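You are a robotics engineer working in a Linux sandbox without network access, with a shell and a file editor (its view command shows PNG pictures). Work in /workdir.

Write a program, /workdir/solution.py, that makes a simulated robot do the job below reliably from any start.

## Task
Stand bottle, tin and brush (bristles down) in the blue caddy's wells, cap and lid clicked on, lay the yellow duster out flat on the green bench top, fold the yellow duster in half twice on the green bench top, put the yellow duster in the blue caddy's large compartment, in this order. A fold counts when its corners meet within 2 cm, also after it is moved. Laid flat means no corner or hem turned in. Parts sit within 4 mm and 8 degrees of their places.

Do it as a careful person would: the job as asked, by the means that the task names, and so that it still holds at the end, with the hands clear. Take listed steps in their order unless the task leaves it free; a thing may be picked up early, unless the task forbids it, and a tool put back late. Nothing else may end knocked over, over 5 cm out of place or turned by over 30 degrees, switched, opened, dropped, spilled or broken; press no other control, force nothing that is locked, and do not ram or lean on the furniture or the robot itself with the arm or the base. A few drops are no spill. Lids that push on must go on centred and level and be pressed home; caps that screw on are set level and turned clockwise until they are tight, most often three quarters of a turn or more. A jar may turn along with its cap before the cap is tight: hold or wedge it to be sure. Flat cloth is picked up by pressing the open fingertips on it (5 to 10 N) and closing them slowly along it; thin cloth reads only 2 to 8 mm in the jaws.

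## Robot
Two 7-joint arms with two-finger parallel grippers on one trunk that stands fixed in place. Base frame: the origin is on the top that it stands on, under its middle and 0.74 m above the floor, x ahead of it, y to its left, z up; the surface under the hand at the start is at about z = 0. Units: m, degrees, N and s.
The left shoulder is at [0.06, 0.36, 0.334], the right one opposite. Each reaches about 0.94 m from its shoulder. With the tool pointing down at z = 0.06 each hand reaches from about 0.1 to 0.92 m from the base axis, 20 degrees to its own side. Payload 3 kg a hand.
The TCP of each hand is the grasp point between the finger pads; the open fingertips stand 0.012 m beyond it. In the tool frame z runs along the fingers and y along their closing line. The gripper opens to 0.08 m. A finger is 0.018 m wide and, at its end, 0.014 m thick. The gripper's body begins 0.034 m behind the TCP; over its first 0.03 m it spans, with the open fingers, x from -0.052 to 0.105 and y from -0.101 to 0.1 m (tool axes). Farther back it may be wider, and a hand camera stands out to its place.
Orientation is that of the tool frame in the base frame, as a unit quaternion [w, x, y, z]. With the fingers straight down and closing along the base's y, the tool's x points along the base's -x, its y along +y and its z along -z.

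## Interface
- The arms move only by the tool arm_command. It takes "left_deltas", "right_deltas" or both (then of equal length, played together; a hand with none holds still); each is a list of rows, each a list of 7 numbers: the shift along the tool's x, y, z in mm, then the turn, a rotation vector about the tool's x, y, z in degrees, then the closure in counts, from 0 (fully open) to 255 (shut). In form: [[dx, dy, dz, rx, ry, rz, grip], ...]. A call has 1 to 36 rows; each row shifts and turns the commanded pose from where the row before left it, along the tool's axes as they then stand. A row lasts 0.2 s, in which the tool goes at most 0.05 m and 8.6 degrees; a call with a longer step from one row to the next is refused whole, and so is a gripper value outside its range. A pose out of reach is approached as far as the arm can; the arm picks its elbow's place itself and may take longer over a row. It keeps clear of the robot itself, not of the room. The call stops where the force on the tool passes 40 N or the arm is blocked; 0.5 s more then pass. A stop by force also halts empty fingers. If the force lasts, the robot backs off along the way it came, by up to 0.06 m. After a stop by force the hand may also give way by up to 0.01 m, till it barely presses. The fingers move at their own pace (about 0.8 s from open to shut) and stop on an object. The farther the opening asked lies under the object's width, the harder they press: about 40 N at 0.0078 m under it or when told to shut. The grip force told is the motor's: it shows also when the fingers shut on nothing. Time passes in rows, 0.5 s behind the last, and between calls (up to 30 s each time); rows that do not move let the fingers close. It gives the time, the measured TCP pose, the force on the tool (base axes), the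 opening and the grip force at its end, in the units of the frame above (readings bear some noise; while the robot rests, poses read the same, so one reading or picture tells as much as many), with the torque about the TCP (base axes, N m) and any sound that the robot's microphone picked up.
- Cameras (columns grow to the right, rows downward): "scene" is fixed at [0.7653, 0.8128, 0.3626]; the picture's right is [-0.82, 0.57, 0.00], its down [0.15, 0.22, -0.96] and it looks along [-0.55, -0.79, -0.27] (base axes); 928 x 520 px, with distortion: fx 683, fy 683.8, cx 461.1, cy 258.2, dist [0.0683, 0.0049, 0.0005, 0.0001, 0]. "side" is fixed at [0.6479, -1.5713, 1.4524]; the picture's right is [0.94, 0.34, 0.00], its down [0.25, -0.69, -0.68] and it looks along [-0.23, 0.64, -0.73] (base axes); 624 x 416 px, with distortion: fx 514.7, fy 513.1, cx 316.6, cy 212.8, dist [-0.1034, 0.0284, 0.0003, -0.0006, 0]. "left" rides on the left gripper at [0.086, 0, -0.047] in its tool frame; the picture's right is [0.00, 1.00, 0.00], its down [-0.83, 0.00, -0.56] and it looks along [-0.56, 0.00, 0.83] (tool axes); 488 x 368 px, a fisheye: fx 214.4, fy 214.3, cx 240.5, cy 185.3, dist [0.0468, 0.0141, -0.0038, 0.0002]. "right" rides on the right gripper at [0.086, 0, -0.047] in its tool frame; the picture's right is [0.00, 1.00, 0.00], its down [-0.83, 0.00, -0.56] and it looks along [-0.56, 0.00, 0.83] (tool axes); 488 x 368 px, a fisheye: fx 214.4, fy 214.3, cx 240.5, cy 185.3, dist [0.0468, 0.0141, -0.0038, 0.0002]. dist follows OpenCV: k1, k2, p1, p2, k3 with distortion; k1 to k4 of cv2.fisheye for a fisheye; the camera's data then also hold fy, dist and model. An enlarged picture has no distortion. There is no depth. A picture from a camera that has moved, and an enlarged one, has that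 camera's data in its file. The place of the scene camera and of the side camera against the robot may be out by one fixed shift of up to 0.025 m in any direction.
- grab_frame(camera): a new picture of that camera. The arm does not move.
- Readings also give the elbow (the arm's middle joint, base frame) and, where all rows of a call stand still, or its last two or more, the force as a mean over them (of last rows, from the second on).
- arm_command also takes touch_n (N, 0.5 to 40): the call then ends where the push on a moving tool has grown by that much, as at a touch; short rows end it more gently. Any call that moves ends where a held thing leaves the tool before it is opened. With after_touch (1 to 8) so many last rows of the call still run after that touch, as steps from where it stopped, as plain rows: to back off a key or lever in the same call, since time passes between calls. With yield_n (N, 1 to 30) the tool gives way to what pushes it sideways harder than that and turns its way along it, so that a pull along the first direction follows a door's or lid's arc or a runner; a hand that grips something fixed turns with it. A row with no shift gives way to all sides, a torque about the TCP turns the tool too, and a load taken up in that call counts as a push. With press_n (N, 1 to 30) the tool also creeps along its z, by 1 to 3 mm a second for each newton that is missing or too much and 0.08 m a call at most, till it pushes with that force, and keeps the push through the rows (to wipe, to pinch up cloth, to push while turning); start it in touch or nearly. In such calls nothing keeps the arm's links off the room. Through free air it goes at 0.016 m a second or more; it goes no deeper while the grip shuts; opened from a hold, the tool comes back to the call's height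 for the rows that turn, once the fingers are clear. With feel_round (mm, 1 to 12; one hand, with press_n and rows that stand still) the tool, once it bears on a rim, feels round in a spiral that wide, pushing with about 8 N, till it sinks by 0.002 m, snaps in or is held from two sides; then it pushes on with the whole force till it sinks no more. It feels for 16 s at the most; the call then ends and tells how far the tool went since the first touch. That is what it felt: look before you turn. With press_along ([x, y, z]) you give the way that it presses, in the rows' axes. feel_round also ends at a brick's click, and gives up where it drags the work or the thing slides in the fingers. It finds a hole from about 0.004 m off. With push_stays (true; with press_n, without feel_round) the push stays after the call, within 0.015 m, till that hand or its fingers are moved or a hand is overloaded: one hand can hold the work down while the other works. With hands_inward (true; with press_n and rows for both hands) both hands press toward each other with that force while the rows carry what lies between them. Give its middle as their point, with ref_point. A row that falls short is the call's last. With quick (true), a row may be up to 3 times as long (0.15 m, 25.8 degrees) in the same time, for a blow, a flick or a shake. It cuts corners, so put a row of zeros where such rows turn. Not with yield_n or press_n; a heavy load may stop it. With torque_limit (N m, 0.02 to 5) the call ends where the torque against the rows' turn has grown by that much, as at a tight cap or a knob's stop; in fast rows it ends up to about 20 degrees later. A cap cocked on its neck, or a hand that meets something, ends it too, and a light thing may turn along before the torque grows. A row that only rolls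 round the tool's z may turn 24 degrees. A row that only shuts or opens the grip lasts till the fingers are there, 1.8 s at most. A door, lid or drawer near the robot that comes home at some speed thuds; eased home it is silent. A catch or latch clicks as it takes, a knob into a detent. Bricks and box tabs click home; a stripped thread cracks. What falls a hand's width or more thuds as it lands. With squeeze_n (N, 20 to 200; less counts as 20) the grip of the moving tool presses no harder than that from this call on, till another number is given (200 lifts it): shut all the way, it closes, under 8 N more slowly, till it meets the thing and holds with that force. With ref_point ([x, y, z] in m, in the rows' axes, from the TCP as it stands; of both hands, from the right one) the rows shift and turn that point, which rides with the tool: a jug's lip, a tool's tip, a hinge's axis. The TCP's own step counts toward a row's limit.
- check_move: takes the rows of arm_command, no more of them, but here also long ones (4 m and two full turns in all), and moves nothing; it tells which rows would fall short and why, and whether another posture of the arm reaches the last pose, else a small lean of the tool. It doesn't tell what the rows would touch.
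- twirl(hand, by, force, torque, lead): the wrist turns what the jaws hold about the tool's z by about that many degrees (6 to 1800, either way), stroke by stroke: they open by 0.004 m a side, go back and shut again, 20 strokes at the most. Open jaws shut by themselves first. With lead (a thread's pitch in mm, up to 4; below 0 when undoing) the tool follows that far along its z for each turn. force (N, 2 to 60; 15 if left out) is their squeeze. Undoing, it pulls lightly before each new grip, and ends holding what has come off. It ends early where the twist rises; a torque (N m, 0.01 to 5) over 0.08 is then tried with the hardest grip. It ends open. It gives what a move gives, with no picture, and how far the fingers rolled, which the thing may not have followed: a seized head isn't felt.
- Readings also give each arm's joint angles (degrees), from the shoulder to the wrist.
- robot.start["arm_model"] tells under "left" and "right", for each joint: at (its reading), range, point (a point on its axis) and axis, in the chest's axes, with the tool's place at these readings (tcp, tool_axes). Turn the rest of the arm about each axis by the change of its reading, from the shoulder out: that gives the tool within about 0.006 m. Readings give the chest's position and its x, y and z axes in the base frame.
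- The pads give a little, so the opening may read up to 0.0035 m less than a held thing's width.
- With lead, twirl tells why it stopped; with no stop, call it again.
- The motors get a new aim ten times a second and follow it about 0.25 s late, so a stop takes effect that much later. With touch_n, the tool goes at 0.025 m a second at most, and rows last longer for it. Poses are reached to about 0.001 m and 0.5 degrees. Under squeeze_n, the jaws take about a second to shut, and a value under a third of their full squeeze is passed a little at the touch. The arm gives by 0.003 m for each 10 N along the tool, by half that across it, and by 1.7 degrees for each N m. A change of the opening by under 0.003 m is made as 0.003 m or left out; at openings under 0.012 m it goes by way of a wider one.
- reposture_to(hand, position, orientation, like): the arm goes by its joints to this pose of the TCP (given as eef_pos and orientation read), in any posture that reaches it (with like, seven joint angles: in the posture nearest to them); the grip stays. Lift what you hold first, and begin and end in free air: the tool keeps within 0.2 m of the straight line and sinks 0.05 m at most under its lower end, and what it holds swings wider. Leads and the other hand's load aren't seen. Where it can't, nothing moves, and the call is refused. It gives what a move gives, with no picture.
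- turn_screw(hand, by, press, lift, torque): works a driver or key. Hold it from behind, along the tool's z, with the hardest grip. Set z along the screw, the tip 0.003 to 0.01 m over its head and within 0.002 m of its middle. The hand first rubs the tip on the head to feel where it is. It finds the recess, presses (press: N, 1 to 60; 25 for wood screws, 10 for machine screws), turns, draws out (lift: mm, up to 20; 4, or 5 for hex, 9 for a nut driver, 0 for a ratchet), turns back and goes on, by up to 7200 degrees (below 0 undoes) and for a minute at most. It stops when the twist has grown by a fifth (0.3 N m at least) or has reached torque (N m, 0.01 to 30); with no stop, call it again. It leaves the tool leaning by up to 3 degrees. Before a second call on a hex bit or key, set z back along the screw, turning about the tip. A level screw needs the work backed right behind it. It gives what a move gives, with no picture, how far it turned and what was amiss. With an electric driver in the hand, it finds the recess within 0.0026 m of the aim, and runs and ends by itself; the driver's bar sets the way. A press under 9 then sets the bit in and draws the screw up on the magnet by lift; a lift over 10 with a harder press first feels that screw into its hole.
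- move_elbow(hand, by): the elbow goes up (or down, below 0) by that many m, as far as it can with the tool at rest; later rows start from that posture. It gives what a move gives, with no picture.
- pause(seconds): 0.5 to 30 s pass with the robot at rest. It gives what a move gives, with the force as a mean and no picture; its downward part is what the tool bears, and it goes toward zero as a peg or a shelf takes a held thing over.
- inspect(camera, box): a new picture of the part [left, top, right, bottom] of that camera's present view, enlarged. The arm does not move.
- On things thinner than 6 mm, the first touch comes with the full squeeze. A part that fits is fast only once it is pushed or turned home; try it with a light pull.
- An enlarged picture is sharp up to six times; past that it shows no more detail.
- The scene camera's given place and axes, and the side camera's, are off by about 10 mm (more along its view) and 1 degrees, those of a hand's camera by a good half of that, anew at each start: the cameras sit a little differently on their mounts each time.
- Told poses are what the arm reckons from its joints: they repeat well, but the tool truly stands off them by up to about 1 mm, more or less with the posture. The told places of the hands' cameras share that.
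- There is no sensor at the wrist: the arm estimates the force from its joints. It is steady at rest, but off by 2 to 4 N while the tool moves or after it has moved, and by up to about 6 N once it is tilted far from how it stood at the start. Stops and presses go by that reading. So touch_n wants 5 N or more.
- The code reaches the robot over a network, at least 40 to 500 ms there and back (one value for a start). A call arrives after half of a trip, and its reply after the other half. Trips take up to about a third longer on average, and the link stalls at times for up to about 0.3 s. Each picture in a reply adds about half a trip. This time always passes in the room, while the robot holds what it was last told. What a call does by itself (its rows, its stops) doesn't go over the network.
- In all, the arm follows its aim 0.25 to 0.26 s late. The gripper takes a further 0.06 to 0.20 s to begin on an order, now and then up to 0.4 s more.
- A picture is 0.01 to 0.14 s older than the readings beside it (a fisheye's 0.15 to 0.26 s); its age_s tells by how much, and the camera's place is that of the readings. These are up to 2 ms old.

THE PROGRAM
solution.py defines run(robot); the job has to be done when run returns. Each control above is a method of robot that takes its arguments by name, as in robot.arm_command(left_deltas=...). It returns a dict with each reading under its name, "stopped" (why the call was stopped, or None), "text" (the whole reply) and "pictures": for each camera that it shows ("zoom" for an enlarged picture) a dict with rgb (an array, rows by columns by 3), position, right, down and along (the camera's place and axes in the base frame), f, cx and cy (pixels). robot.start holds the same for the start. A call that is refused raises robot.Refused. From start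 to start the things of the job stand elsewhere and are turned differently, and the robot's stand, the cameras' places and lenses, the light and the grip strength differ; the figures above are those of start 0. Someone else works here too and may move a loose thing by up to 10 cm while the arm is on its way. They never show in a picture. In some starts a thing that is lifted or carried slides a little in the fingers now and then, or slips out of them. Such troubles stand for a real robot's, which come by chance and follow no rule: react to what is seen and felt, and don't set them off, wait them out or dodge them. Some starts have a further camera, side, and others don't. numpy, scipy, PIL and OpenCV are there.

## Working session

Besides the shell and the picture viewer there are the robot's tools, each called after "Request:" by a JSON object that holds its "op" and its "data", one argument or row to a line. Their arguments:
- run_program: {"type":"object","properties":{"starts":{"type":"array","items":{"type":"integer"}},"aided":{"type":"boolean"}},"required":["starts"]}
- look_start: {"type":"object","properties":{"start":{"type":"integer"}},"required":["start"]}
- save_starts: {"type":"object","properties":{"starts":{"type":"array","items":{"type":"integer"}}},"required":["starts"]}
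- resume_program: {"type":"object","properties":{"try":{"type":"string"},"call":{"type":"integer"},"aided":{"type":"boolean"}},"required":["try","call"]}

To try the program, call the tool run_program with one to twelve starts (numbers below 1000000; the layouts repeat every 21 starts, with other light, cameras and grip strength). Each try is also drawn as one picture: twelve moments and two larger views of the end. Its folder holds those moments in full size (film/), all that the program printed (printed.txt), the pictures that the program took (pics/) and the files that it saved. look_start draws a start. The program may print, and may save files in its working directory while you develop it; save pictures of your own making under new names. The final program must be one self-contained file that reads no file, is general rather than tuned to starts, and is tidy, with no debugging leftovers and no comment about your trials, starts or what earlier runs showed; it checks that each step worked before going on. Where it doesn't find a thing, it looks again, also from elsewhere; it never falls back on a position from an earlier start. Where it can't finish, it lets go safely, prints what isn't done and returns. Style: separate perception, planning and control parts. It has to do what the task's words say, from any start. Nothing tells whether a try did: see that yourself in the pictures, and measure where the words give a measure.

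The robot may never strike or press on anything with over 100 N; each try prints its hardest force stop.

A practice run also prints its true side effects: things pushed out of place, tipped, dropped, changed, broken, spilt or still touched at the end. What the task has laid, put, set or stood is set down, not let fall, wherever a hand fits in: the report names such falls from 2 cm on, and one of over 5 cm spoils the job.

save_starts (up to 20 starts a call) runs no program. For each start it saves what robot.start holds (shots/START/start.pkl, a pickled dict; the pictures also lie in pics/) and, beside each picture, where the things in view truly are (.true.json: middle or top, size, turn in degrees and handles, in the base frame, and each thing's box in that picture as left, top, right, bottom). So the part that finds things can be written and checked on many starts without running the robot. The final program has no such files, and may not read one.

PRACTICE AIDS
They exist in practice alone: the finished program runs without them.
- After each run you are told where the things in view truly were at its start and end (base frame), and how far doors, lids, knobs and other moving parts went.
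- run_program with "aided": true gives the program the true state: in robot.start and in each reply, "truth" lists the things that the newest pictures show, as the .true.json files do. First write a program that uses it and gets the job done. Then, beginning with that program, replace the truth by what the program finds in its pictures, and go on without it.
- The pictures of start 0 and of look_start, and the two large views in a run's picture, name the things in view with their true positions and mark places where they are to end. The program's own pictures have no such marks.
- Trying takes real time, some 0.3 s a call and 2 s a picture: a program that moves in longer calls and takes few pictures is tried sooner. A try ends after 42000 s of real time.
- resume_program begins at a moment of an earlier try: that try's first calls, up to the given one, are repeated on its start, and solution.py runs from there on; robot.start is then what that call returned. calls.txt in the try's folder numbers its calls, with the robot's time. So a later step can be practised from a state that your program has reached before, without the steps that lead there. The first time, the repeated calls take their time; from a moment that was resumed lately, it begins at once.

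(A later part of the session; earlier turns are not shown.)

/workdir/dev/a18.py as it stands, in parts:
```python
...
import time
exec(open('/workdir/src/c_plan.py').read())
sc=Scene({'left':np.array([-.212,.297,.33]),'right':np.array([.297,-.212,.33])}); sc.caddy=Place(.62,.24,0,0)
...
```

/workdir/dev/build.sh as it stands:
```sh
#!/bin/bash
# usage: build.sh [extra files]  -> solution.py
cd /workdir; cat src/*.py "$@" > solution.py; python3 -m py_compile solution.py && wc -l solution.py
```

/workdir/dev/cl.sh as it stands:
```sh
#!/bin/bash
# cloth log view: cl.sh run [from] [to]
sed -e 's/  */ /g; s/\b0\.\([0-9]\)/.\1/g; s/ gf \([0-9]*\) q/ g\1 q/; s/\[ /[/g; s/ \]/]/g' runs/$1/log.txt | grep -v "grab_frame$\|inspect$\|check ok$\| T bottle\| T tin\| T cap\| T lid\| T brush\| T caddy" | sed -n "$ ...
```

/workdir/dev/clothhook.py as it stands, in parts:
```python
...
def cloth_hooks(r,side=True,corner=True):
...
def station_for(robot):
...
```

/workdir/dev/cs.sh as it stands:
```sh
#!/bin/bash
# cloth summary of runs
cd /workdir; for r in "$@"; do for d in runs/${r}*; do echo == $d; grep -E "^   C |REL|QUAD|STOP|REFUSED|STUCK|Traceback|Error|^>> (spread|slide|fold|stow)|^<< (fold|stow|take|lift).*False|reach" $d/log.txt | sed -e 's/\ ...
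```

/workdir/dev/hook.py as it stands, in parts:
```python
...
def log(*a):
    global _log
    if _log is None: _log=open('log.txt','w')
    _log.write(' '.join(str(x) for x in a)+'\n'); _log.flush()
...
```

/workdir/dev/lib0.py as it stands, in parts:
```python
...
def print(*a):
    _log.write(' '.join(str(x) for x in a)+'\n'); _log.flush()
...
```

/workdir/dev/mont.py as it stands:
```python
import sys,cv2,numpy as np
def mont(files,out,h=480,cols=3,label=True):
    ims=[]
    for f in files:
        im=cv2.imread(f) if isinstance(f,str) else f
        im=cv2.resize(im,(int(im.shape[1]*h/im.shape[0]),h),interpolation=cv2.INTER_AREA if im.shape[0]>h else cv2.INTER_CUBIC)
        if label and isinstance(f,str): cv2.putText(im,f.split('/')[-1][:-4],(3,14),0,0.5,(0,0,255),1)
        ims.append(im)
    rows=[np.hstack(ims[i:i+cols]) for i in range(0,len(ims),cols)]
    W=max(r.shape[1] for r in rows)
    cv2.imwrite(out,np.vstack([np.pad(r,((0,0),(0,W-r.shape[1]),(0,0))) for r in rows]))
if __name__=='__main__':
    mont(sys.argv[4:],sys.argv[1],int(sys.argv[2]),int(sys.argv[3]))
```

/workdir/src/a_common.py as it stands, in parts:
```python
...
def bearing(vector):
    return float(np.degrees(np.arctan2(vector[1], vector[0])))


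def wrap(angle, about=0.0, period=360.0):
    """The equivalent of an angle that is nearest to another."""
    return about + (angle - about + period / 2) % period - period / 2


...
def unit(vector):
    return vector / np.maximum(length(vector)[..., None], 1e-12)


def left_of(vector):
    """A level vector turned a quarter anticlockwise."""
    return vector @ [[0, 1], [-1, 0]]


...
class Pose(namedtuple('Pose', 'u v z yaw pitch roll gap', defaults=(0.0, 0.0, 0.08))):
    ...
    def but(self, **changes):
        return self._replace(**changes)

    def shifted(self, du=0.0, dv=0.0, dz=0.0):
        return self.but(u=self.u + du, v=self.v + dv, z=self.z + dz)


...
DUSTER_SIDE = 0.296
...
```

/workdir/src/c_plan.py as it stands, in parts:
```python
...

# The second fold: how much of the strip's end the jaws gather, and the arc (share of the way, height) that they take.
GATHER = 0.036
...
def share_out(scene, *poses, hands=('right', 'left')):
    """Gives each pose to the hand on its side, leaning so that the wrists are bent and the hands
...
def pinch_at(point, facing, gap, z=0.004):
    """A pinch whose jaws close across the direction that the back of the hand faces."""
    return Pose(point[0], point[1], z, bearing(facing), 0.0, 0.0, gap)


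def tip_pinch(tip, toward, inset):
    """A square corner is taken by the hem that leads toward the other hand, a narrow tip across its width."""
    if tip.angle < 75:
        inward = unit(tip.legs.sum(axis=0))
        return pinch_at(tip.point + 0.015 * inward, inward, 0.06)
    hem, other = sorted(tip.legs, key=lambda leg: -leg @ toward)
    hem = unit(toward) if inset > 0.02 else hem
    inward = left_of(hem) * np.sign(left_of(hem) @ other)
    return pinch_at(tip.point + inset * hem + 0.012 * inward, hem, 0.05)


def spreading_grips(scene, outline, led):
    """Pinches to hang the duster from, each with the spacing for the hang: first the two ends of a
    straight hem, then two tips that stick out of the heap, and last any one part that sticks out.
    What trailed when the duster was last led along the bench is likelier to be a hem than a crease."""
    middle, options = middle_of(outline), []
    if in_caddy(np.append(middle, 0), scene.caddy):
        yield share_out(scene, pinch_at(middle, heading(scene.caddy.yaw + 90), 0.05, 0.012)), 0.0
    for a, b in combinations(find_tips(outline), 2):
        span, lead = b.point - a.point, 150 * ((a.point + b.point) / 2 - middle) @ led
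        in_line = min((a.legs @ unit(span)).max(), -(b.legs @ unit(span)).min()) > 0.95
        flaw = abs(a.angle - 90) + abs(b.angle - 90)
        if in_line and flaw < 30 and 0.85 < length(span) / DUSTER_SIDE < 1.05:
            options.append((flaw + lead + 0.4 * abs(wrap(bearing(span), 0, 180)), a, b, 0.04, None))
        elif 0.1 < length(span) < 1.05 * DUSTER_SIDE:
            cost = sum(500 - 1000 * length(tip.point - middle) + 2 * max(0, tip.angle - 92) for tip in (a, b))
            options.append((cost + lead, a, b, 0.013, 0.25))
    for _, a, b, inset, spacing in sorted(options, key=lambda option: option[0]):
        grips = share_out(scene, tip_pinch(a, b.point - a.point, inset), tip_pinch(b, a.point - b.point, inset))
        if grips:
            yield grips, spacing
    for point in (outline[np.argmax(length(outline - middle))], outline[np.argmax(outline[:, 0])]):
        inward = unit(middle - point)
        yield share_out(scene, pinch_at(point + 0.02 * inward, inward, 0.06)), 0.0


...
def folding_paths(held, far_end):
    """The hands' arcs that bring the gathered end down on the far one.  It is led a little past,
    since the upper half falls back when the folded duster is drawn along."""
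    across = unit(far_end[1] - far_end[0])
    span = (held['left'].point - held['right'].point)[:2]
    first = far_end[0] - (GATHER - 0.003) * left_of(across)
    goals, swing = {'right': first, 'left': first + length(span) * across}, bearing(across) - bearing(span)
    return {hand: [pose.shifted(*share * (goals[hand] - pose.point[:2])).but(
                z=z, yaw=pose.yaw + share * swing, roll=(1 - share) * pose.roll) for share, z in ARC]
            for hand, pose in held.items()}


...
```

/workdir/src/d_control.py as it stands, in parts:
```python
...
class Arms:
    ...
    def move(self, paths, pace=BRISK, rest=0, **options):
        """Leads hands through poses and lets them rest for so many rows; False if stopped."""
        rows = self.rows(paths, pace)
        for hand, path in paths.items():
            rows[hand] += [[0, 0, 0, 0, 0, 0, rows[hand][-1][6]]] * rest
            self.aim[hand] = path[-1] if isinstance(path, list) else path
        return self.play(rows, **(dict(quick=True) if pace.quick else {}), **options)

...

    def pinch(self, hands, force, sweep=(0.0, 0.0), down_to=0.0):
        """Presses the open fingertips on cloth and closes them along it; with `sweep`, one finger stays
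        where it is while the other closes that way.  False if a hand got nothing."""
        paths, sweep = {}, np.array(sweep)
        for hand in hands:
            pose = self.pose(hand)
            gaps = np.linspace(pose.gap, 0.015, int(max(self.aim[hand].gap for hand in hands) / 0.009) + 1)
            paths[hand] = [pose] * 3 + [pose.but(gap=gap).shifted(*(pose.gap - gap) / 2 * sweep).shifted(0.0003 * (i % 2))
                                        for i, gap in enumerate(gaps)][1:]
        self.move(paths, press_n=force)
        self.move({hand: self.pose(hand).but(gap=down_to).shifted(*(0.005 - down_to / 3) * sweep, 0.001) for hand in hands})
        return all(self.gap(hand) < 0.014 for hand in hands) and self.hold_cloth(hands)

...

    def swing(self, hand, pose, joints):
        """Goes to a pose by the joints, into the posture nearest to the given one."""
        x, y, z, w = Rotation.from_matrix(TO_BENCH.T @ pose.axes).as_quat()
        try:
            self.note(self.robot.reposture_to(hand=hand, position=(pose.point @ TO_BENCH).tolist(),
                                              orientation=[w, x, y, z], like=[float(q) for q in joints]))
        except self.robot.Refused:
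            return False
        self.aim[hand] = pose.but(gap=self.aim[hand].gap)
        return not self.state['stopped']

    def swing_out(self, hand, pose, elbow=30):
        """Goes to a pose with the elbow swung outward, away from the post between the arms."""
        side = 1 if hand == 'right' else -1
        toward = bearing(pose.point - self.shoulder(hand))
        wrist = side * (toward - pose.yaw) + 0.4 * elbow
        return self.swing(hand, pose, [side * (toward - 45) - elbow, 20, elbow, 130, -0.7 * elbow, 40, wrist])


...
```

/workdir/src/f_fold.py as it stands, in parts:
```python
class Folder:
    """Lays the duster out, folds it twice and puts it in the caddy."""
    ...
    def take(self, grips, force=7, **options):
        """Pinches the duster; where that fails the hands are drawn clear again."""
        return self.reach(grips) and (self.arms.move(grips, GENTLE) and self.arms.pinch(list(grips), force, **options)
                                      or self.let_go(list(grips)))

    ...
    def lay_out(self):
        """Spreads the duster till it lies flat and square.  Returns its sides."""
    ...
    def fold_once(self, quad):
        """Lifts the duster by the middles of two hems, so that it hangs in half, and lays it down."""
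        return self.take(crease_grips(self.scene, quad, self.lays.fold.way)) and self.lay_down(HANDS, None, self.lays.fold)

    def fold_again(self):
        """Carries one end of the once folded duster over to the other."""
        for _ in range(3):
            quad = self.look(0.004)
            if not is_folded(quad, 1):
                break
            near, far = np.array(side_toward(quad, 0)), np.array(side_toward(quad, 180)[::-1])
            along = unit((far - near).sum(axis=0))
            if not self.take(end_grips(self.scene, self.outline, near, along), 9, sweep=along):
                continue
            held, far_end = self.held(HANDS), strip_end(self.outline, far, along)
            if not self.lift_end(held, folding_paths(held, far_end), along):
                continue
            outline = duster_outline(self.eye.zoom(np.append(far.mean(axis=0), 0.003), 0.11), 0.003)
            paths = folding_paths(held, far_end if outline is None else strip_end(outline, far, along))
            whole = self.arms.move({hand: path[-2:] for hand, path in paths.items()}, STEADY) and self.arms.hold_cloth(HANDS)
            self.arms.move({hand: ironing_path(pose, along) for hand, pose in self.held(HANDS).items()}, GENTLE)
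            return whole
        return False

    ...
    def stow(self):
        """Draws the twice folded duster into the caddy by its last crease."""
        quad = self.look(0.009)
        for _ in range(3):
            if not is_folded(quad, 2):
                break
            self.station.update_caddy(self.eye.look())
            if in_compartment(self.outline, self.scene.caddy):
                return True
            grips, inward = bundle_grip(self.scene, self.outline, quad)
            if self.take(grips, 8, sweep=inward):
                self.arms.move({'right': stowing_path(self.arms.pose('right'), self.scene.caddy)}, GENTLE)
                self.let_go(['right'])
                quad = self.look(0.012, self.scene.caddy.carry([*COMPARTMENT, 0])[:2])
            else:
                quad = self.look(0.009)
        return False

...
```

View /workdir/my/m1.png

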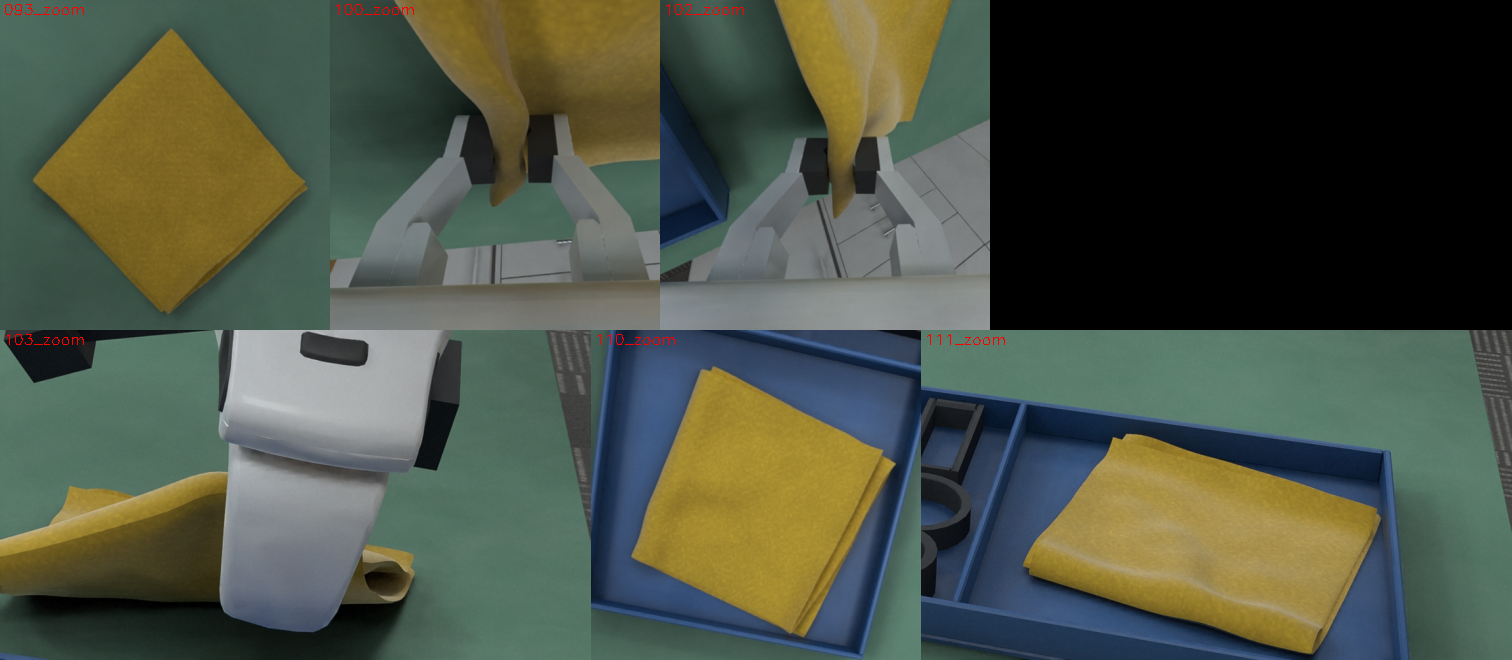

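```bash
cd /workdir; bash dev/cl.sh 061_start12 | sed -n '/>> fold_once/,$p' | cut -c1-150 | head -30; grep -l "STOP" runs/0[3-6]*/log.txt | wc -l; grep -h -B2 "STOP.*[Ff]orce" runs/05[7-9]*/log.txt runs/06*/log.txt | sed -e 's/  */ /g; s/\b0\.\([0-9]\)/.\1/g' | cut -c1-140 | head -30
```

```text
>> fold_once (., ([[.1611 .0956] [.4538 .1] [.4513 .3907] [.1581 .3866]], [.2927 .2908 .2932 .291], .0038))
>> take (., {right:(.4315, .2420, .0160, 180.8301, 0, .0000, .0400), left:(.1806, .2384, .0174, .8301, 10, .0000, .0400)})
 #43 t83.6 w401 l [.181 .2384 .0595] [.6 9.9 .1] F [-1. -1. 1.] gap .0399 g0 q [8 19 40 148 -23 29 25]
 #43 t83.6 w401 r [.4306 .2413 .0592] [-179. -.3 -.1] F [0. -1. 0.] gap .0399 g0 q [32 20 -3 142 4 19 -111]
 = duster_is_gone [] False
 #45 t85.5 w409 l [.1806 .2387 .0171] [1.1 9.9 -.3] F [-0. -0. 1.] gap .0399 g0 q [16 26 30 146 -33 25 32]
 #45 t85.5 w409 r [.4322 .2423 .016] [-179. .2 .2] F [1. -1. 0.] gap .0399 g0 q [32 27 -2 140 4 13 -110]
 #46 t90.0 w448 l [.1808 .2388 .0159] [1. 9.9 -.1] F [-1. -0. 2.] gap .0213 g0 q [16 26 30 146 -33 24 32]
 #46 t90.0 w448 r [.4326 .2437 .0141] [-179. .2 .1] F [1. -1. 2.] gap .0213 g0 q [32 28 -2 139 4 13 -110]
 STOP stopped in row 6 (left hand): the force on the tool passed its limit at 40 N (the readings are from 
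 T duster [[.46, .385, .001], [.46, .11, .001], [.164, .098, .001], [.163, .388, .001]] open .94 .016
 #47 t91.5 w463 l [.1808 .2386 .0164] [1. 9.9 -.1] F [-1. -0. 1.] gap .0 g0 q [16 26 30 146 -33 24 32]
 #47 t91.5 w463 r [.4325 .2436 .0143] [-179.2 .2 .1] F [1. -1. 1.] gap .0027 g5 q [32 28 -2 139 4 13 -110]
 T duster [[.466, .373, .001], [.462, .114, .001], [.166, .097, .001], [.17, .392, .001]] open .93 .016
 #48 t93.6 w479 l [.1881 .2382 .0604] [1. 9.8 -.1] F [-1. -1. -0.] gap .0339 g0 q [9 19 39 147 -23 30 25]
 #48 t93.6 w479 r [.433 .2432 .059] [-179.2 .2 .1] F [1. -0. -0.] gap .0339 g0 q [32 20 -3 141 3 19 -109]
 T duster [[.461, .383, .001], [.455, .099, .001], [.163, .097, .001], [.169, .391, .001]] open .96 .01
<< take False
<< fold_once False
12
 #55 t110.9 w516 l [.1865 .1598 .0144] [-.2 4.9 .2] F [-3. -1. -1.] gap .0 gf 21 q [ 23 29 32 144 -43 21 48]
 #55 t110.9 w516 r [.4282 .1502 .0162] [-179.9 -14.9 -.1] F [-1. 1. 2.] gap .0 gf 24 q [ 38 22 -10 148 51 23 -156]
 STOP stopped in row 5 (right hand): the force on the tool passed its limit at 40 N (the readings are from
--
 #83 t151.6 w811 l [.1788 .3293 .0157] [-86.2 15. -.5] F [-0. -0. 0.] gap .0162 gf 0 q [ -1 28 36 146 -78 32 -25]
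 #83 t151.6 w811 r [.1916 .1227 .015 ] [93.9 9.6 .4] F [ 0. -2. 2.] gap .0162 gf 0 q [-75 -24 147 153 46 23 -21]
 STOP stopped in row 8 (right hand): the force on the tool passed its limit at 40 N (the readings are from
--
 #46 t90.0 w448 l [.1808 .2388 .0159] [ 1. 9.9 -.1] F [-1. -0. 2.] gap .0213 gf 0 q [ 16 26 30 146 -33 24 32]
 #46 t90.0 w448 r [.4326 .2437 .0141] [-179. .2 .1] F [ 1. -1. 2.] gap .0213 gf 0 q [ 32 28 -2 139 4 13 -110]
 STOP stopped in row 6 (left hand): the force on the tool passed its limit at 40 N (the readings are from 
--
 #42 t87.0 w444 l [.179 .1122 .0145] [-3.6 5. -.3] F [-0. -0. 0.] gap .036 gf 0 q [ 36 28 27 142 -35 20 46]
 #42 t87.0 w444 r [.3898 .0986 .0166] [176.5 14.5 .5] F [ 1. -1. 0.] gap .036 gf 0 q [ 66 23 -40 158 -72 -1 -32]
 STOP stopped in row 5 (right hand): the force on the tool passed its limit at 40 N (the readings are from
```

```bash
cd /workdir && for r in 057_start10 061_start13; do echo == $r; bash dev/cl.sh $r | sed -n '/>> fold_again/,/<< fold_again/p' | grep -E "^ #" | sed -e 's/ w[0-9]* / /; s/ q \[.*//' | sed -n '7,22p' | cut -c1-100; done; grep -h "hardest\|force stop" runs/06[01]*/printed.txt runs/057*/printed.txt | head
```

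```text
== 057_start10
 #61 t107.4 l [.4399 .326 .0142] [-89.8 -4.8 2.4] F [-1. 1. 7.] gap .0129 g0
 #61 t107.4 r [.4385 .215 .014] [90.2 4.9 -2.9] F [-2. 0. 10.] gap .0126 g0
 #62 t108.8 l [.4354 .3258 .0143] [-89.8 -4.7 2.5] F [1. -0. 6.] gap .0066 g13
 #62 t108.8 r [.4339 .2145 .0143] [90.2 4.9 -2.6] F [4. -1. 8.] gap .0066 g8
 #63 t110.3 l [.4084 .3258 .0568] [-89.9 -5.1 2.4] F [-0. 0. -0.] gap .0066 g12
 #63 t110.3 r [.4071 .2132 .0568] [90.2 4.8 -2.2] F [-1. -1. 2.] gap .0059 g5
 #65 t112.9 l [.2674 .3241 .0949] [-90.5 -4.6 .8] F [0. -0. 1.] gap .0066 g12
 #65 t112.9 r [.265 .2121 .095] [89.6 5.1 -1.] F [-1. -1. 1.] gap .0059 g5
 #67 t114.6 l [.2008 .3227 .0247] [-91.4 -4.5 .2] F [-0. -0. 1.] gap .0066 g13
 #67 t114.6 r [.1969 .2122 .0249] [88.5 5. .1] F [1. -2. 1.] gap .0059 g5
 #68 t120.2 l [.177 .3234 .0603] [-91.5 -4.6 -.3] F [-0. -1. 0.] gap .0 g32
 #68 t120.2 r [.1728 .2118 .0607] [88.5 4.6 .1] F [-2. -0. 0.] gap .0 g32
== 061_start13
 #69 t148.6 l [.4415 .3219 .0145] [-89.8 -4.6 2.4] F [3. -1. 10.] gap .0144 g0
 #69 t148.6 r [.4394 .2145 .014] [90.5 4.7 -2.8] F [5. -1. 10.] gap .0152 g0
 #70 t150.3 l [.4361 .3215 .0147] [-89.6 -4.6 2.3] F [2. -1. 7.] gap .0068 g8
 #70 t150.3 r [.434 .2143 .0143] [90.4 4.5 -2.6] F [2. 1. 6.] gap .0042 g42
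 #71 t152.2 l [.4084 .3207 .0553] [-89.6 -4.8 2.5] F [1. -2. -1.] gap .006 g5
 #71 t152.2 r [.4071 .2122 .0568] [90.7 4.9 -2.6] F [1. 3. -2.] gap .004 g42
 #73 t155.8 l [.2641 .317 .0959] [-87.8 -4.8 .6] F [0. -1. -0.] gap .0036 g42
 #73 t155.8 r [.2648 .2102 .0944] [91.7 4.8 -1.] F [0. -0. -2.] gap .004 g42
 #75 t158.4 l [.2017 .3208 .026] [-88.4 -4.6 -.3] F [1. -1. 4.] gap .0036 g42
 #75 t158.4 r [.2014 .214 .0261] [91.6 4.3 .2] F [0. 1. 2.] gap .004 g42
 #76 t164.4 l [.1769 .3205 .0582] [-88.4 -4.5 -.1] F [-1. -1. -1.] gap .0 g32
 #76 t164.4 r [.1775 .2123 .0586] [91.9 4.4 .3] F [1. -1. -3.] gap .0 g33
```

```bash
cd /workdir && python3 - <<'EOF'
def sub(p,a,b,n=1):
    s=open(p).read(); assert s.count(a)>=1,(p,a); open(p,'w').write(s.replace(a,b) if n==0 else s.replace(a,b,n))
s=open('src/d_control.py').read()
i=s.index("    def pinch(self"); j=s.index("    def swing(self")
s=s[:i]+'''    def pinch(self, hands, force, sweep=(0.0, 0.0), holds=(0.0,)):
        """Presses the open fingertips on cloth and closes them along it; with `sweep`, one finger stays
        where it is while the other closes that way.  The jaws end at the first of the openings `holds` that
        bears on the cloth, since a harder grip squeezes inner layers out.  False if a hand got nothing."""
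        paths, sweep, loose = {}, np.array(sweep), hands
        for hand in hands:
            pose = self.pose(hand)
            gaps = np.linspace(pose.gap, 0.015, int(max(self.aim[hand].gap for hand in hands) / 0.009) + 1)
            paths[hand] = [pose] * 3 + [pose.but(gap=gap).shifted(*(pose.gap - gap) / 2 * sweep).shifted(0.0003 * (i % 2))
                                        for i, gap in enumerate(gaps)][1:]
        if not self.move(paths, press_n=force):
            return False
        for before, gap in zip((0.015, *holds), holds):
            self.move({hand: self.pose(hand).but(gap=gap).shifted(*(before - gap) / 3 * sweep, 0.001) for hand in loose})
            loose = [hand for hand in hands if not self.hold_cloth([hand])]
            if not loose:
                return all(self.gap(hand) < 0.016 for hand in hands)
        return False

    def hold_cloth(self, hands):
        return all(self.gap(hand) > self.aim[hand].gap + 0.0009 for hand in hands)

'''+s[j:]
open('src/d_control.py','w').write(s)
sub('src/f_fold.py',"9, sweep=along):","9, sweep=along, holds=(FOUR_LAYERS, 0.0)):")
sub('src/f_fold.py',"self.take(grips, 8, sweep=inward):","self.take(grips, 8, sweep=inward, holds=(EIGHT_LAYERS, FOUR_LAYERS)):")
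sub('src/c_plan.py',"# The second fold: how much","# Openings of the jaws that hold so many layers of the duster lightly.\nFOUR_LAYERS, EIGHT_LAYERS = 0.0035, 0.009\n# The second fold: how much")
sub('src/c_plan.py',"(GATHER - 0.003) * left_of(across)","(GATHER - 0.004) * left_of(across)")
s=open('src/c_plan.py').read()
i=s.index("def tip_pinch("); j=s.index("def spreading_grips(")
s=s[:i]+'''def tip_pinch(tip, toward, straight):
    """A narrow tip is taken across its width; a square corner by the hem that leads toward the other hand,
    and far enough along it to leave the corner itself unbent."""
    if tip.angle < 75:
        inward = unit(tip.legs.sum(axis=0))
        return pinch_at(tip.point + 0.015 * inward, inward, 0.06)
    hem, other = sorted(tip.legs, key=lambda leg: -leg @ toward)
    hem = unit(toward) if straight else hem
    inward = left_of(hem) * np.sign(left_of(hem) @ other)
    return pinch_at(tip.point + 0.038 * hem + 0.012 * inward, hem, 0.05)


'''+s[j:]
s=s.replace("wrap(bearing(span), 0, 180)), a, b, 0.04, None))","wrap(bearing(span), 0, 180)), a, b, None))")
s=s.replace("options.append((cost + lead, a, b, 0.013, 0.25))","options.append((cost + lead, a, b, DUSTER_SIDE - sum(0.016 if tip.angle < 75 else 0.057 for tip in (a, b))))")
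s=s.replace("for _, a, b, inset, spacing in sorted","for _, a, b, spacing in sorted")
s=s.replace("grips = share_out(scene, tip_pinch(a, b.point - a.point, inset), tip_pinch(b, a.point - b.point, inset))","grips = share_out(scene, *(tip_pinch(tip, other.point - tip.point, spacing is None) for tip, other in ((a, b), (b, a))))")
open('src/c_plan.py','w').write(s)
EOF
cat > dev/x30.py <<'EOF'
def run(robot):
    try:
        r,st=station_for(robot); cloth_hooks(r,False)
        f=Folder(st); f.arms.swing_out('left',f.ASIDE,10)
        for _ in range(3):
            if f.fold_once(f.lay_out()):
                f.fold_again() and f.stow(); break
    except Stuck as e: log("STUCK",e); print(e)
    except Exception: log(traceback.format_exc()); print('crash')
EOF
bash dev/build.sh dev/hook.py dev/clothhook.py dev/x30.py
```

```text
1626 solution.py
```

Request:
{"op": "run_program", "data": {
  "starts": [14,15],
  "aided": true
}}

```text
start 14: the program ran to its end; ended at 205 s after 129 calls; force stops 2, the hardest at 40 N; side effects: none; picture: runs/068_start14/film.png
truly, at the start (base frame, m): spray bottle middle [0.011, 0.156, 0.051], turned 132.0 degrees; polish tin middle [0.097, 0.187, 0.025], turned 132.0 degrees; grille brush middle [0.207, 0.284, 0.025], turned 132.0 degrees; teal cap middle [0.065, 0.11, 0.02], turned 132.0 degrees; red lid middle [0.157, 0.24, 0.014], turned 132.0 degrees; yellow duster middle [0.354, -0.015, 0.019], its own corners [[0.332, -0.123, 0.001], [0.287, -0.022, 0.001], [0.302, -0.011, 0.013], [0.46, -0.025, 0.001]], 25% lying open; green bench top top [0.248, -0.177, 0.0], turned 135.0 degrees; blue caddy's large compartment top [0.636, -0.24, 0.004], turned 135.0 degrees; blue caddy middle [0.608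, -0.269, 0.013], turned 135.0 degrees
truly, at the end (base frame, m): spray bottle middle [0.011, 0.156, 0.051], turned 132.0 degrees; polish tin middle [0.097, 0.187, 0.025], turned 132.0 degrees; grille brush middle [0.207, 0.284, 0.025], turned 132.0 degrees; teal cap middle [0.065, 0.11, 0.02], turned 132.0 degrees; red lid middle [0.157, 0.24, 0.014], turned 132.0 degrees; yellow duster middle [0.413, -0.037, 0.003], its own corners [[0.261, 0.019, 0.014], [0.466, -0.182, 0.013], [0.469, -0.191, 0.001], [0.263, 0.024, 0.005]], 50% lying open; green bench top top [0.248, -0.177, 0.0], turned 135.0 degrees; blue caddy's large compartment top [0.636, -0.24, 0.004], turned 135.0 degrees; care kit board middle [0.12, 0.207, 0.004], turned 132.0 degrees

start 15: the program ran to its end; ended at 184 s after 97 calls; force stops 0; side effects: none; picture: runs/068_start15/film.png
truly, at the start (base frame, m): spray bottle middle [0.037, 0.163, 0.051], turned 131.0 degrees; polish tin middle [0.124, 0.192, 0.025], turned 131.0 degrees; grille brush middle [0.234, 0.289, 0.025], turned 131.0 degrees; teal cap middle [0.092, 0.116, 0.02], turned 131.0 degrees; red lid middle [0.184, 0.245, 0.014], turned 131.0 degrees; yellow duster middle [0.354, -0.015, 0.019], its own corners [[0.332, -0.123, 0.001], [0.287, -0.022, 0.001], [0.302, -0.011, 0.013], [0.46, -0.025, 0.001]], 25% lying open; green bench top top [0.248, -0.177, 0.0], turned 135.0 degrees; blue caddy's large compartment top [0.636, -0.24, 0.004], turned 135.0 degrees; blue caddy middle [0.608, -0.269, 0.013], turned 135.0 degrees
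truly, at the end (base frame, m): spray bottle middle [0.037, 0.163, 0.051], turned 131.0 degrees; polish tin middle [0.124, 0.192, 0.025], turned 131.0 degrees; grille brush middle [0.234, 0.289, 0.025], turned 131.0 degrees; teal cap middle [0.092, 0.116, 0.02], turned 131.0 degrees; red lid middle [0.184, 0.245, 0.014], turned 131.0 degrees; yellow duster middle [0.634, -0.232, 0.008], its own corners [[0.533, -0.21, 0.009], [0.539, -0.203, 0.012], [0.547, -0.228, 0.015], [0.534, -0.21, 0.006]], 27% lying open; green bench top top [0.248, -0.177, 0.0], turned 135.0 degrees; blue caddy's large compartment top [0.636, -0.24, 0.004], turned 135.0 degrees; blue caddy middle [0.608, -0.269, 0.013], turned 135.0 degrees; panel kit board middle [0.405, -0.238, -0.186], turned 135.0 degrees; care kit board middle [0.147, 0.212, 0.004], turned 131.0 degrees; lens ring middle [0.674, -0.45, -0.181], turned 135.0 degrees
```

```bash
cd /workdir && bash dev/cs.sh 068
```

```text
== runs/068_start14
   C  [[322, 148, 1], [218, 187, 1], [221, 206, 13], [343, 308, 1]] open 0.25 top 0.068
   QUAD [190. 160. 111. 132.] dent 59 skew -10
>> spread
   C  [[435, 407, 1], [369, 126, 1], [92, 204, 2], [170, 443, 1]] open 0.86 top 0.033
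   QUAD [285. 285. 266. 246.] dent 12 skew 25
>> spread
     STOP stopped in row 6 (left hand): the force on the tool passed its limit at 40 N (the readings are from 
     * left hand out of reach, approached as far as the a : row 4 (row 4: the arm would meet the other arm; short by 0.004 m and 0.0 degrees)
<< take  False
   C  [[437, 400, 1], [366, 121, 1], [91, 196, 2], [170, 443, 1]] open 0.87 top 0.03
   QUAD [282. 287. 273. 252.] dent 10 skew 25
>> spread
     STOP stopped in row 6 (left hand): the force on the tool passed its limit at 40 N (the readings are from 
     * left hand out of reach, approached as far as the a : row 4 (row 4: the arm would meet the other arm; short by 0.009 m and 0.0 degrees)
     * right hand out of reach, approached as far as the  : row 4 (row 4: the arm would meet the other arm; short by 0.008 m and 0.0 degrees)
<< take  False
   C  [[440, 392, 1], [363, 113, 1], [89, 192, 3], [187, 455, 1]] open 0.9 top 0.026
   QUAD [284. 286. 271. 270.] dent 17 skew 16
>> spread
   C  [[175, 124, 7], [441, 144, 13], [479, 370, 1], [183, 371, 2]] open 0.86 top 0.024
   QUAD [287. 245. 293. 262.] dent 12 skew 24
>> spread
   C  [[168, 129, 7], [453, 143, 14], [462, 414, 3], [171, 410, 2]] open 0.96 top 0.018
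   QUAD [287. 270. 300. 281.] dent 11 skew 19
>> slide
   C  [[168, 87, 6], [453, 97, 10], [463, 381, 1], [167, 379, 1]] open 1.0 top 0.016
   QUAD [286. 284. 293. 292.] dent 9 skew 16
>> spread
   C  [[177, 115, 11], [445, 102, 1], [503, 368, 1], [208, 400, 1]] open 0.96 top 0.019
   QUAD [278. 272. 294. 288.] dent 11 skew 26
>> slide
   C  [[177, 153, 11], [459, 127, 8], [504, 409, 1], [209, 441, 1]] open 0.99 top 0.016
   QUAD [285. 283. 294. 290.] dent 9 skew 16
>> spread
   C  [[173, 130, 10], [456, 138, 10], [465, 416, 1], [173, 407, 1]] open 0.95 top 0.017
   QUAD [285. 273. 302. 278.] dent 10 skew 19
>> slide
   C  [[172, 90, 10], [456, 97, 9], [466, 385, 1], [169, 380, 1]] open 0.98 top 0.015
   QUAD [286. 288. 295. 289.] dent 7 skew 16
>> slide
   C  [[172, 91, 9], [460, 94, 9], [464, 383, 1], [165, 382, 1]] open 0.98 top 0.015
   QUAD [290. 288. 295. 288.] dent 5 skew 1
>> fold_once
>> fold_again
   C  [[171, 198, 14], [458, 201, 13], [467, 197, 1], [169, 203, 5]] open 0.5 top 0.019
   QUAD [296. 145. 294. 133.] dent 12 skew 14
<< fold_again  False
127 204.8 s arm_command
== runs/068_start15
   C  [[322, 148, 1], [218, 187, 1], [221, 206, 13], [343, 308, 1]] open 0.25 top 0.068
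   QUAD [189. 160. 112. 130.] dent 59 skew -10
>> spread
   C  [[440, 389, 1], [357, 121, 1], [132, 202, 25], [187, 430, 1]] open 0.74 top 0.029
   QUAD [237. 279. 262. 230.] dent 21 skew 10
>> spread
   C  [[172, 104, 13], [446, 90, 20], [486, 367, 1], [192, 381, 1]] open 0.95 top 0.02
   QUAD [280. 287. 293. 278.] dent 9 skew 17
>> slide
   C  [[170, 134, 12], [453, 122, 19], [485, 403, 1], [192, 424, 1]] open 0.98 top 0.019
   QUAD [289. 285. 292. 290.] dent 8 skew 12
>> slide
   C  [[170, 134, 11], [455, 113, 15], [486, 401, 1], [190, 426, 1]] open 0.99 top 0.018
   QUAD [291. 292. 293. 292.] dent 4 skew 1
>> fold_once
>> fold_again
   C  [[175, 193, 10], [462, 203, 19], [470, 201, 1], [173, 197, 2]] open 0.53 top 0.02
   QUAD [293. 140. 303. 146.] dent 6 skew 5
     STOP stopped in row 1 (right hand): the held thing left the tool; the commanded pose is now the measured 
>> stow
   REL  [[0, -5, 7, -2], [-6, 3, 6, -2], [-1, 3, 3, -3]] at [0.18  0.198 0.006] max3 14 max2 14
   QUAD [138. 147. 142. 149.] dent 6 skew 0
   REL  [[-6, -6, 17, -5], [-2, 7, -5, -1], [-1, 2, 5, -4]] at [0.531 0.23  0.01 ] max3 26 max2 26
   QUAD [142. 146. 143. 145.] dent 6 skew -1
95 182.9 s arm_command
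```

```bash
cd /workdir && ls runs/068_start14/pics | grep png | tr '\n' ' '; echo; ls runs/068_start15/pics | grep "zoom.png" | tr '\n' ' '; bash dev/cs.sh 057_start10 060 061 | grep -E "==|^   C|>>" | cut -c1-110; python3 dev/mont.py my/m1.png 300 6 $(ls runs/068_start14/pics/*zoom.png | tail -n +4 | head -12) $(ls runs/068_start15/pics/*zoom.png | tail -n +4 | head -12)
```

```text
000_left.png 000_right.png 000_scene.png 000_side.png 003_right.png 006_right.png 007_zoom.png 009_right.png 010_zoom.png 012_right.png 013_zoom.png 018_right.png 020_zoom.png 023_right.png 037_right.png 038_zoom.png 041_right.png 047_right.png 048_zoom.png 052_right.png 058_right.png 059_zoom.png 062_right.png 073_right.png 074_zoom.png 077_right.png 088_right.png 089_zoom.png 094_right.png 095_zoom.png 098_right.png 109_right.png 110_zoom.png 114_right.png 115_zoom.png 119_right.png 128_right.png 129_zoom.png 135_right.png 136_zoom.png 141_right.png 142_zoom.png 144_right.png 154_right.png 155_zoom.png 
007_zoom.png 011_zoom.png 014_zoom.png 021_zoom.png 040_zoom.png 056_zoom.png 063_zoom.png 069_zoom.png 083_zoom.png 095_zoom.png 102_zoom.png 105_zoom.png 118_zoom.png 120_zoom.png == runs/057_start10
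   C  [[322, 148, 1], [218, 187, 1], [221, 206, 13], [343, 308, 1]] open 0.25 top 0.068
>> spread
   C  [[460, 419, 1], [464, 133, 1], [169, 128, 1], [175, 410, 3]] open 0.94 top 0.017
>> spread
   C  [[473, 394, 1], [464, 105, 1], [176, 110, 1], [180, 393, 1]] open 0.95 top 0.015
>> slide
   C  [[473, 429, 1], [471, 134, 1], [176, 135, 1], [181, 429, 1]] open 0.98 top 0.008
>> fold_once
>> fold_again
   C  [[471, 195, 1], [465, 194, 2], [168, 195, 5], [173, 193, 4]] open 0.51 top 0.01
>> stow
== runs/060_start12
   C  [[322, 148, 1], [218, 187, 1], [221, 206, 13], [343, 308, 1]] open 0.25 top 0.068
>> spread
   C  [[465, 106, 1], [442, 385, 1], [158, 359, 2], [180, 99, 16]] open 0.91 top 0.022
>> slide
   C  [[465, 106, 1], [442, 385, 1], [158, 359, 2], [180, 99, 16]] open 0.91 top 0.022
>> spread
   C  [[462, 98, 7], [432, 336, 1], [151, 368, 1], [182, 85, 11]] open 0.93 top 0.017
>> slide
   C  [[462, 98, 7], [432, 336, 1], [151, 368, 1], [182, 85, 11]] open 0.93 top 0.017
>> spread
   C  [[455, 81, 7], [445, 329, 1], [163, 373, 1], [185, 86, 13]] open 0.92 top 0.019
>> slide
   C  [[455, 81, 7], [445, 329, 1], [163, 373, 1], [185, 86, 13]] open 0.92 top 0.019
>> spread
   C  [[455, 81, 7], [445, 329, 1], [163, 373, 1], [185, 86, 13]] open 0.92 top 0.019
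>> slide
   C  [[455, 81, 7], [445, 329, 1], [163, 373, 1], [185, 86, 13]] open 0.92 top 0.019
>> spread
   C  [[469, 384, 4], [192, 336, 1], [180, 101, 1], [434, 105, 20]] open 0.92 top 0.02
>> spread
   C  [[152, 390, 5], [219, 129, 2], [441, 107, 1], [444, 372, 16]] open 0.91 top 0.018
>> spread
   C  [[177, 343, 1], [453, 342, 25], [456, 134, 2], [182, 98, 18]] open 0.83 top 0.025
>> spread
   C  [[177, 343, 1], [453, 342, 25], [456, 134, 2], [182, 98, 18]] open 0.83 top 0.025
>> spread
   C  [[177, 343, 1], [453, 342, 25], [456, 134, 2], [182, 98, 18]] open 0.83 top 0.025
>> spread
   C  [[177, 343, 1], [453, 342, 25], [456, 134, 2], [182, 98, 18]] open 0.83 top 0.025
>> spread
   C  [[190, 58, 5], [467, 95, 1], [444, 359, 1], [151, 317, 1]] open 0.93 top 0.01
>> slide
== runs/060_start13
   C  [[322, 148, 1], [218, 187, 1], [221, 206, 13], [343, 308, 1]] open 0.25 top 0.068
>> spread
   C  [[454, 105, 15], [437, 385, 1], [142, 370, 1], [184, 83, 6]] open 0.96 top 0.017
>> slide
   C  [[454, 105, 15], [437, 385, 1], [142, 370, 1], [184, 83, 6]] open 0.96 top 0.017
>> spread
   C  [[449, 117, 1], [173, 110, 19], [165, 382, 3], [458, 356, 11]] open 0.87 top 0.022
>> spread
   C  [[449, 117, 1], [173, 110, 19], [165, 382, 3], [458, 356, 11]] open 0.87 top 0.022
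>> spread
   C  [[449, 117, 1], [173, 110, 19], [165, 382, 3], [458, 356, 11]] open 0.87 top 0.022
>> spread
   C  [[449, 117, 1], [173, 110, 19], [165, 382, 3], [458, 356, 11]] open 0.87 top 0.022
>> spread
   C  [[449, 117, 1], [173, 110, 19], [165, 382, 3], [458, 356, 11]] open 0.87 top 0.022
>> spread
   C  [[449, 117, 1], [173, 110, 19], [165, 382, 3], [458, 356, 11]] open 0.87 top 0.022
>> spread
   C  [[449, 117, 1], [173, 110, 19], [165, 382, 3], [458, 356, 11]] open 0.87 top 0.022
>> spread
   C  [[449, 117, 1], [173, 110, 19], [165, 382, 3], [458, 356, 11]] open 0.87 top 0.022
>> spread
   C  [[449, 117, 1], [173, 110, 19], [165, 382, 3], [458, 356, 11]] open 0.87 top 0.022
>> spread
   C  [[449, 117, 1], [173, 110, 19], [165, 382, 3], [458, 356, 11]] open 0.87 top 0.022
>> spread
   C  [[449, 117, 1], [173, 110, 19], [165, 382, 3], [458, 356, 11]] open 0.87 top 0.022
>> spread
   C  [[449, 117, 1], [173, 110, 19], [165, 382, 3], [458, 356, 11]] open 0.87 top 0.022
>> spread
   C  [[449, 117, 1], [173, 110, 19], [165, 382, 3], [458, 356, 11]] open 0.87 top 0.022
>> spread
== runs/061_start12
   C  [[322, 148, 1], [218, 187, 1], [221, 206, 13], [343, 308, 1]] open 0.25 top 0.068
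>> spread
   C  [[456, 416, 1], [455, 134, 1], [160, 129, 1], [171, 412, 6]] open 0.94 top 0.017
>> slide
   C  [[455, 393, 1], [454, 100, 1], [162, 94, 1], [161, 386, 1]] open 0.98 top 0.009
>> slide
   C  [[456, 392, 1], [457, 99, 1], [161, 95, 1], [159, 391, 1]] open 0.99 top 0.008
>> fold_once
== runs/061_start13
   C  [[322, 148, 1], [218, 187, 1], [221, 206, 13], [343, 308, 1]] open 0.25 top 0.068
>> spread
   C  [[457, 404, 1], [431, 129, 1], [136, 151, 1], [200, 412, 12]] open 0.92 top 0.021
>> slide
   C  [[456, 375, 3], [430, 83, 1], [139, 105, 1], [180, 390, 17]] open 0.98 top 0.017
>> spread
   C  [[471, 390, 3], [461, 100, 6], [174, 105, 6], [196, 385, 18]] open 0.98 top 0.018
>> slide
   C  [[471, 426, 2], [471, 133, 5], [175, 132, 1], [190, 421, 15]] open 1.0 top 0.015
>> fold_once
>> fold_again
   C  [[470, 200, 1], [467, 194, 2], [170, 193, 6], [187, 210, 1]] open 0.49 top 0.016
>> stow
```

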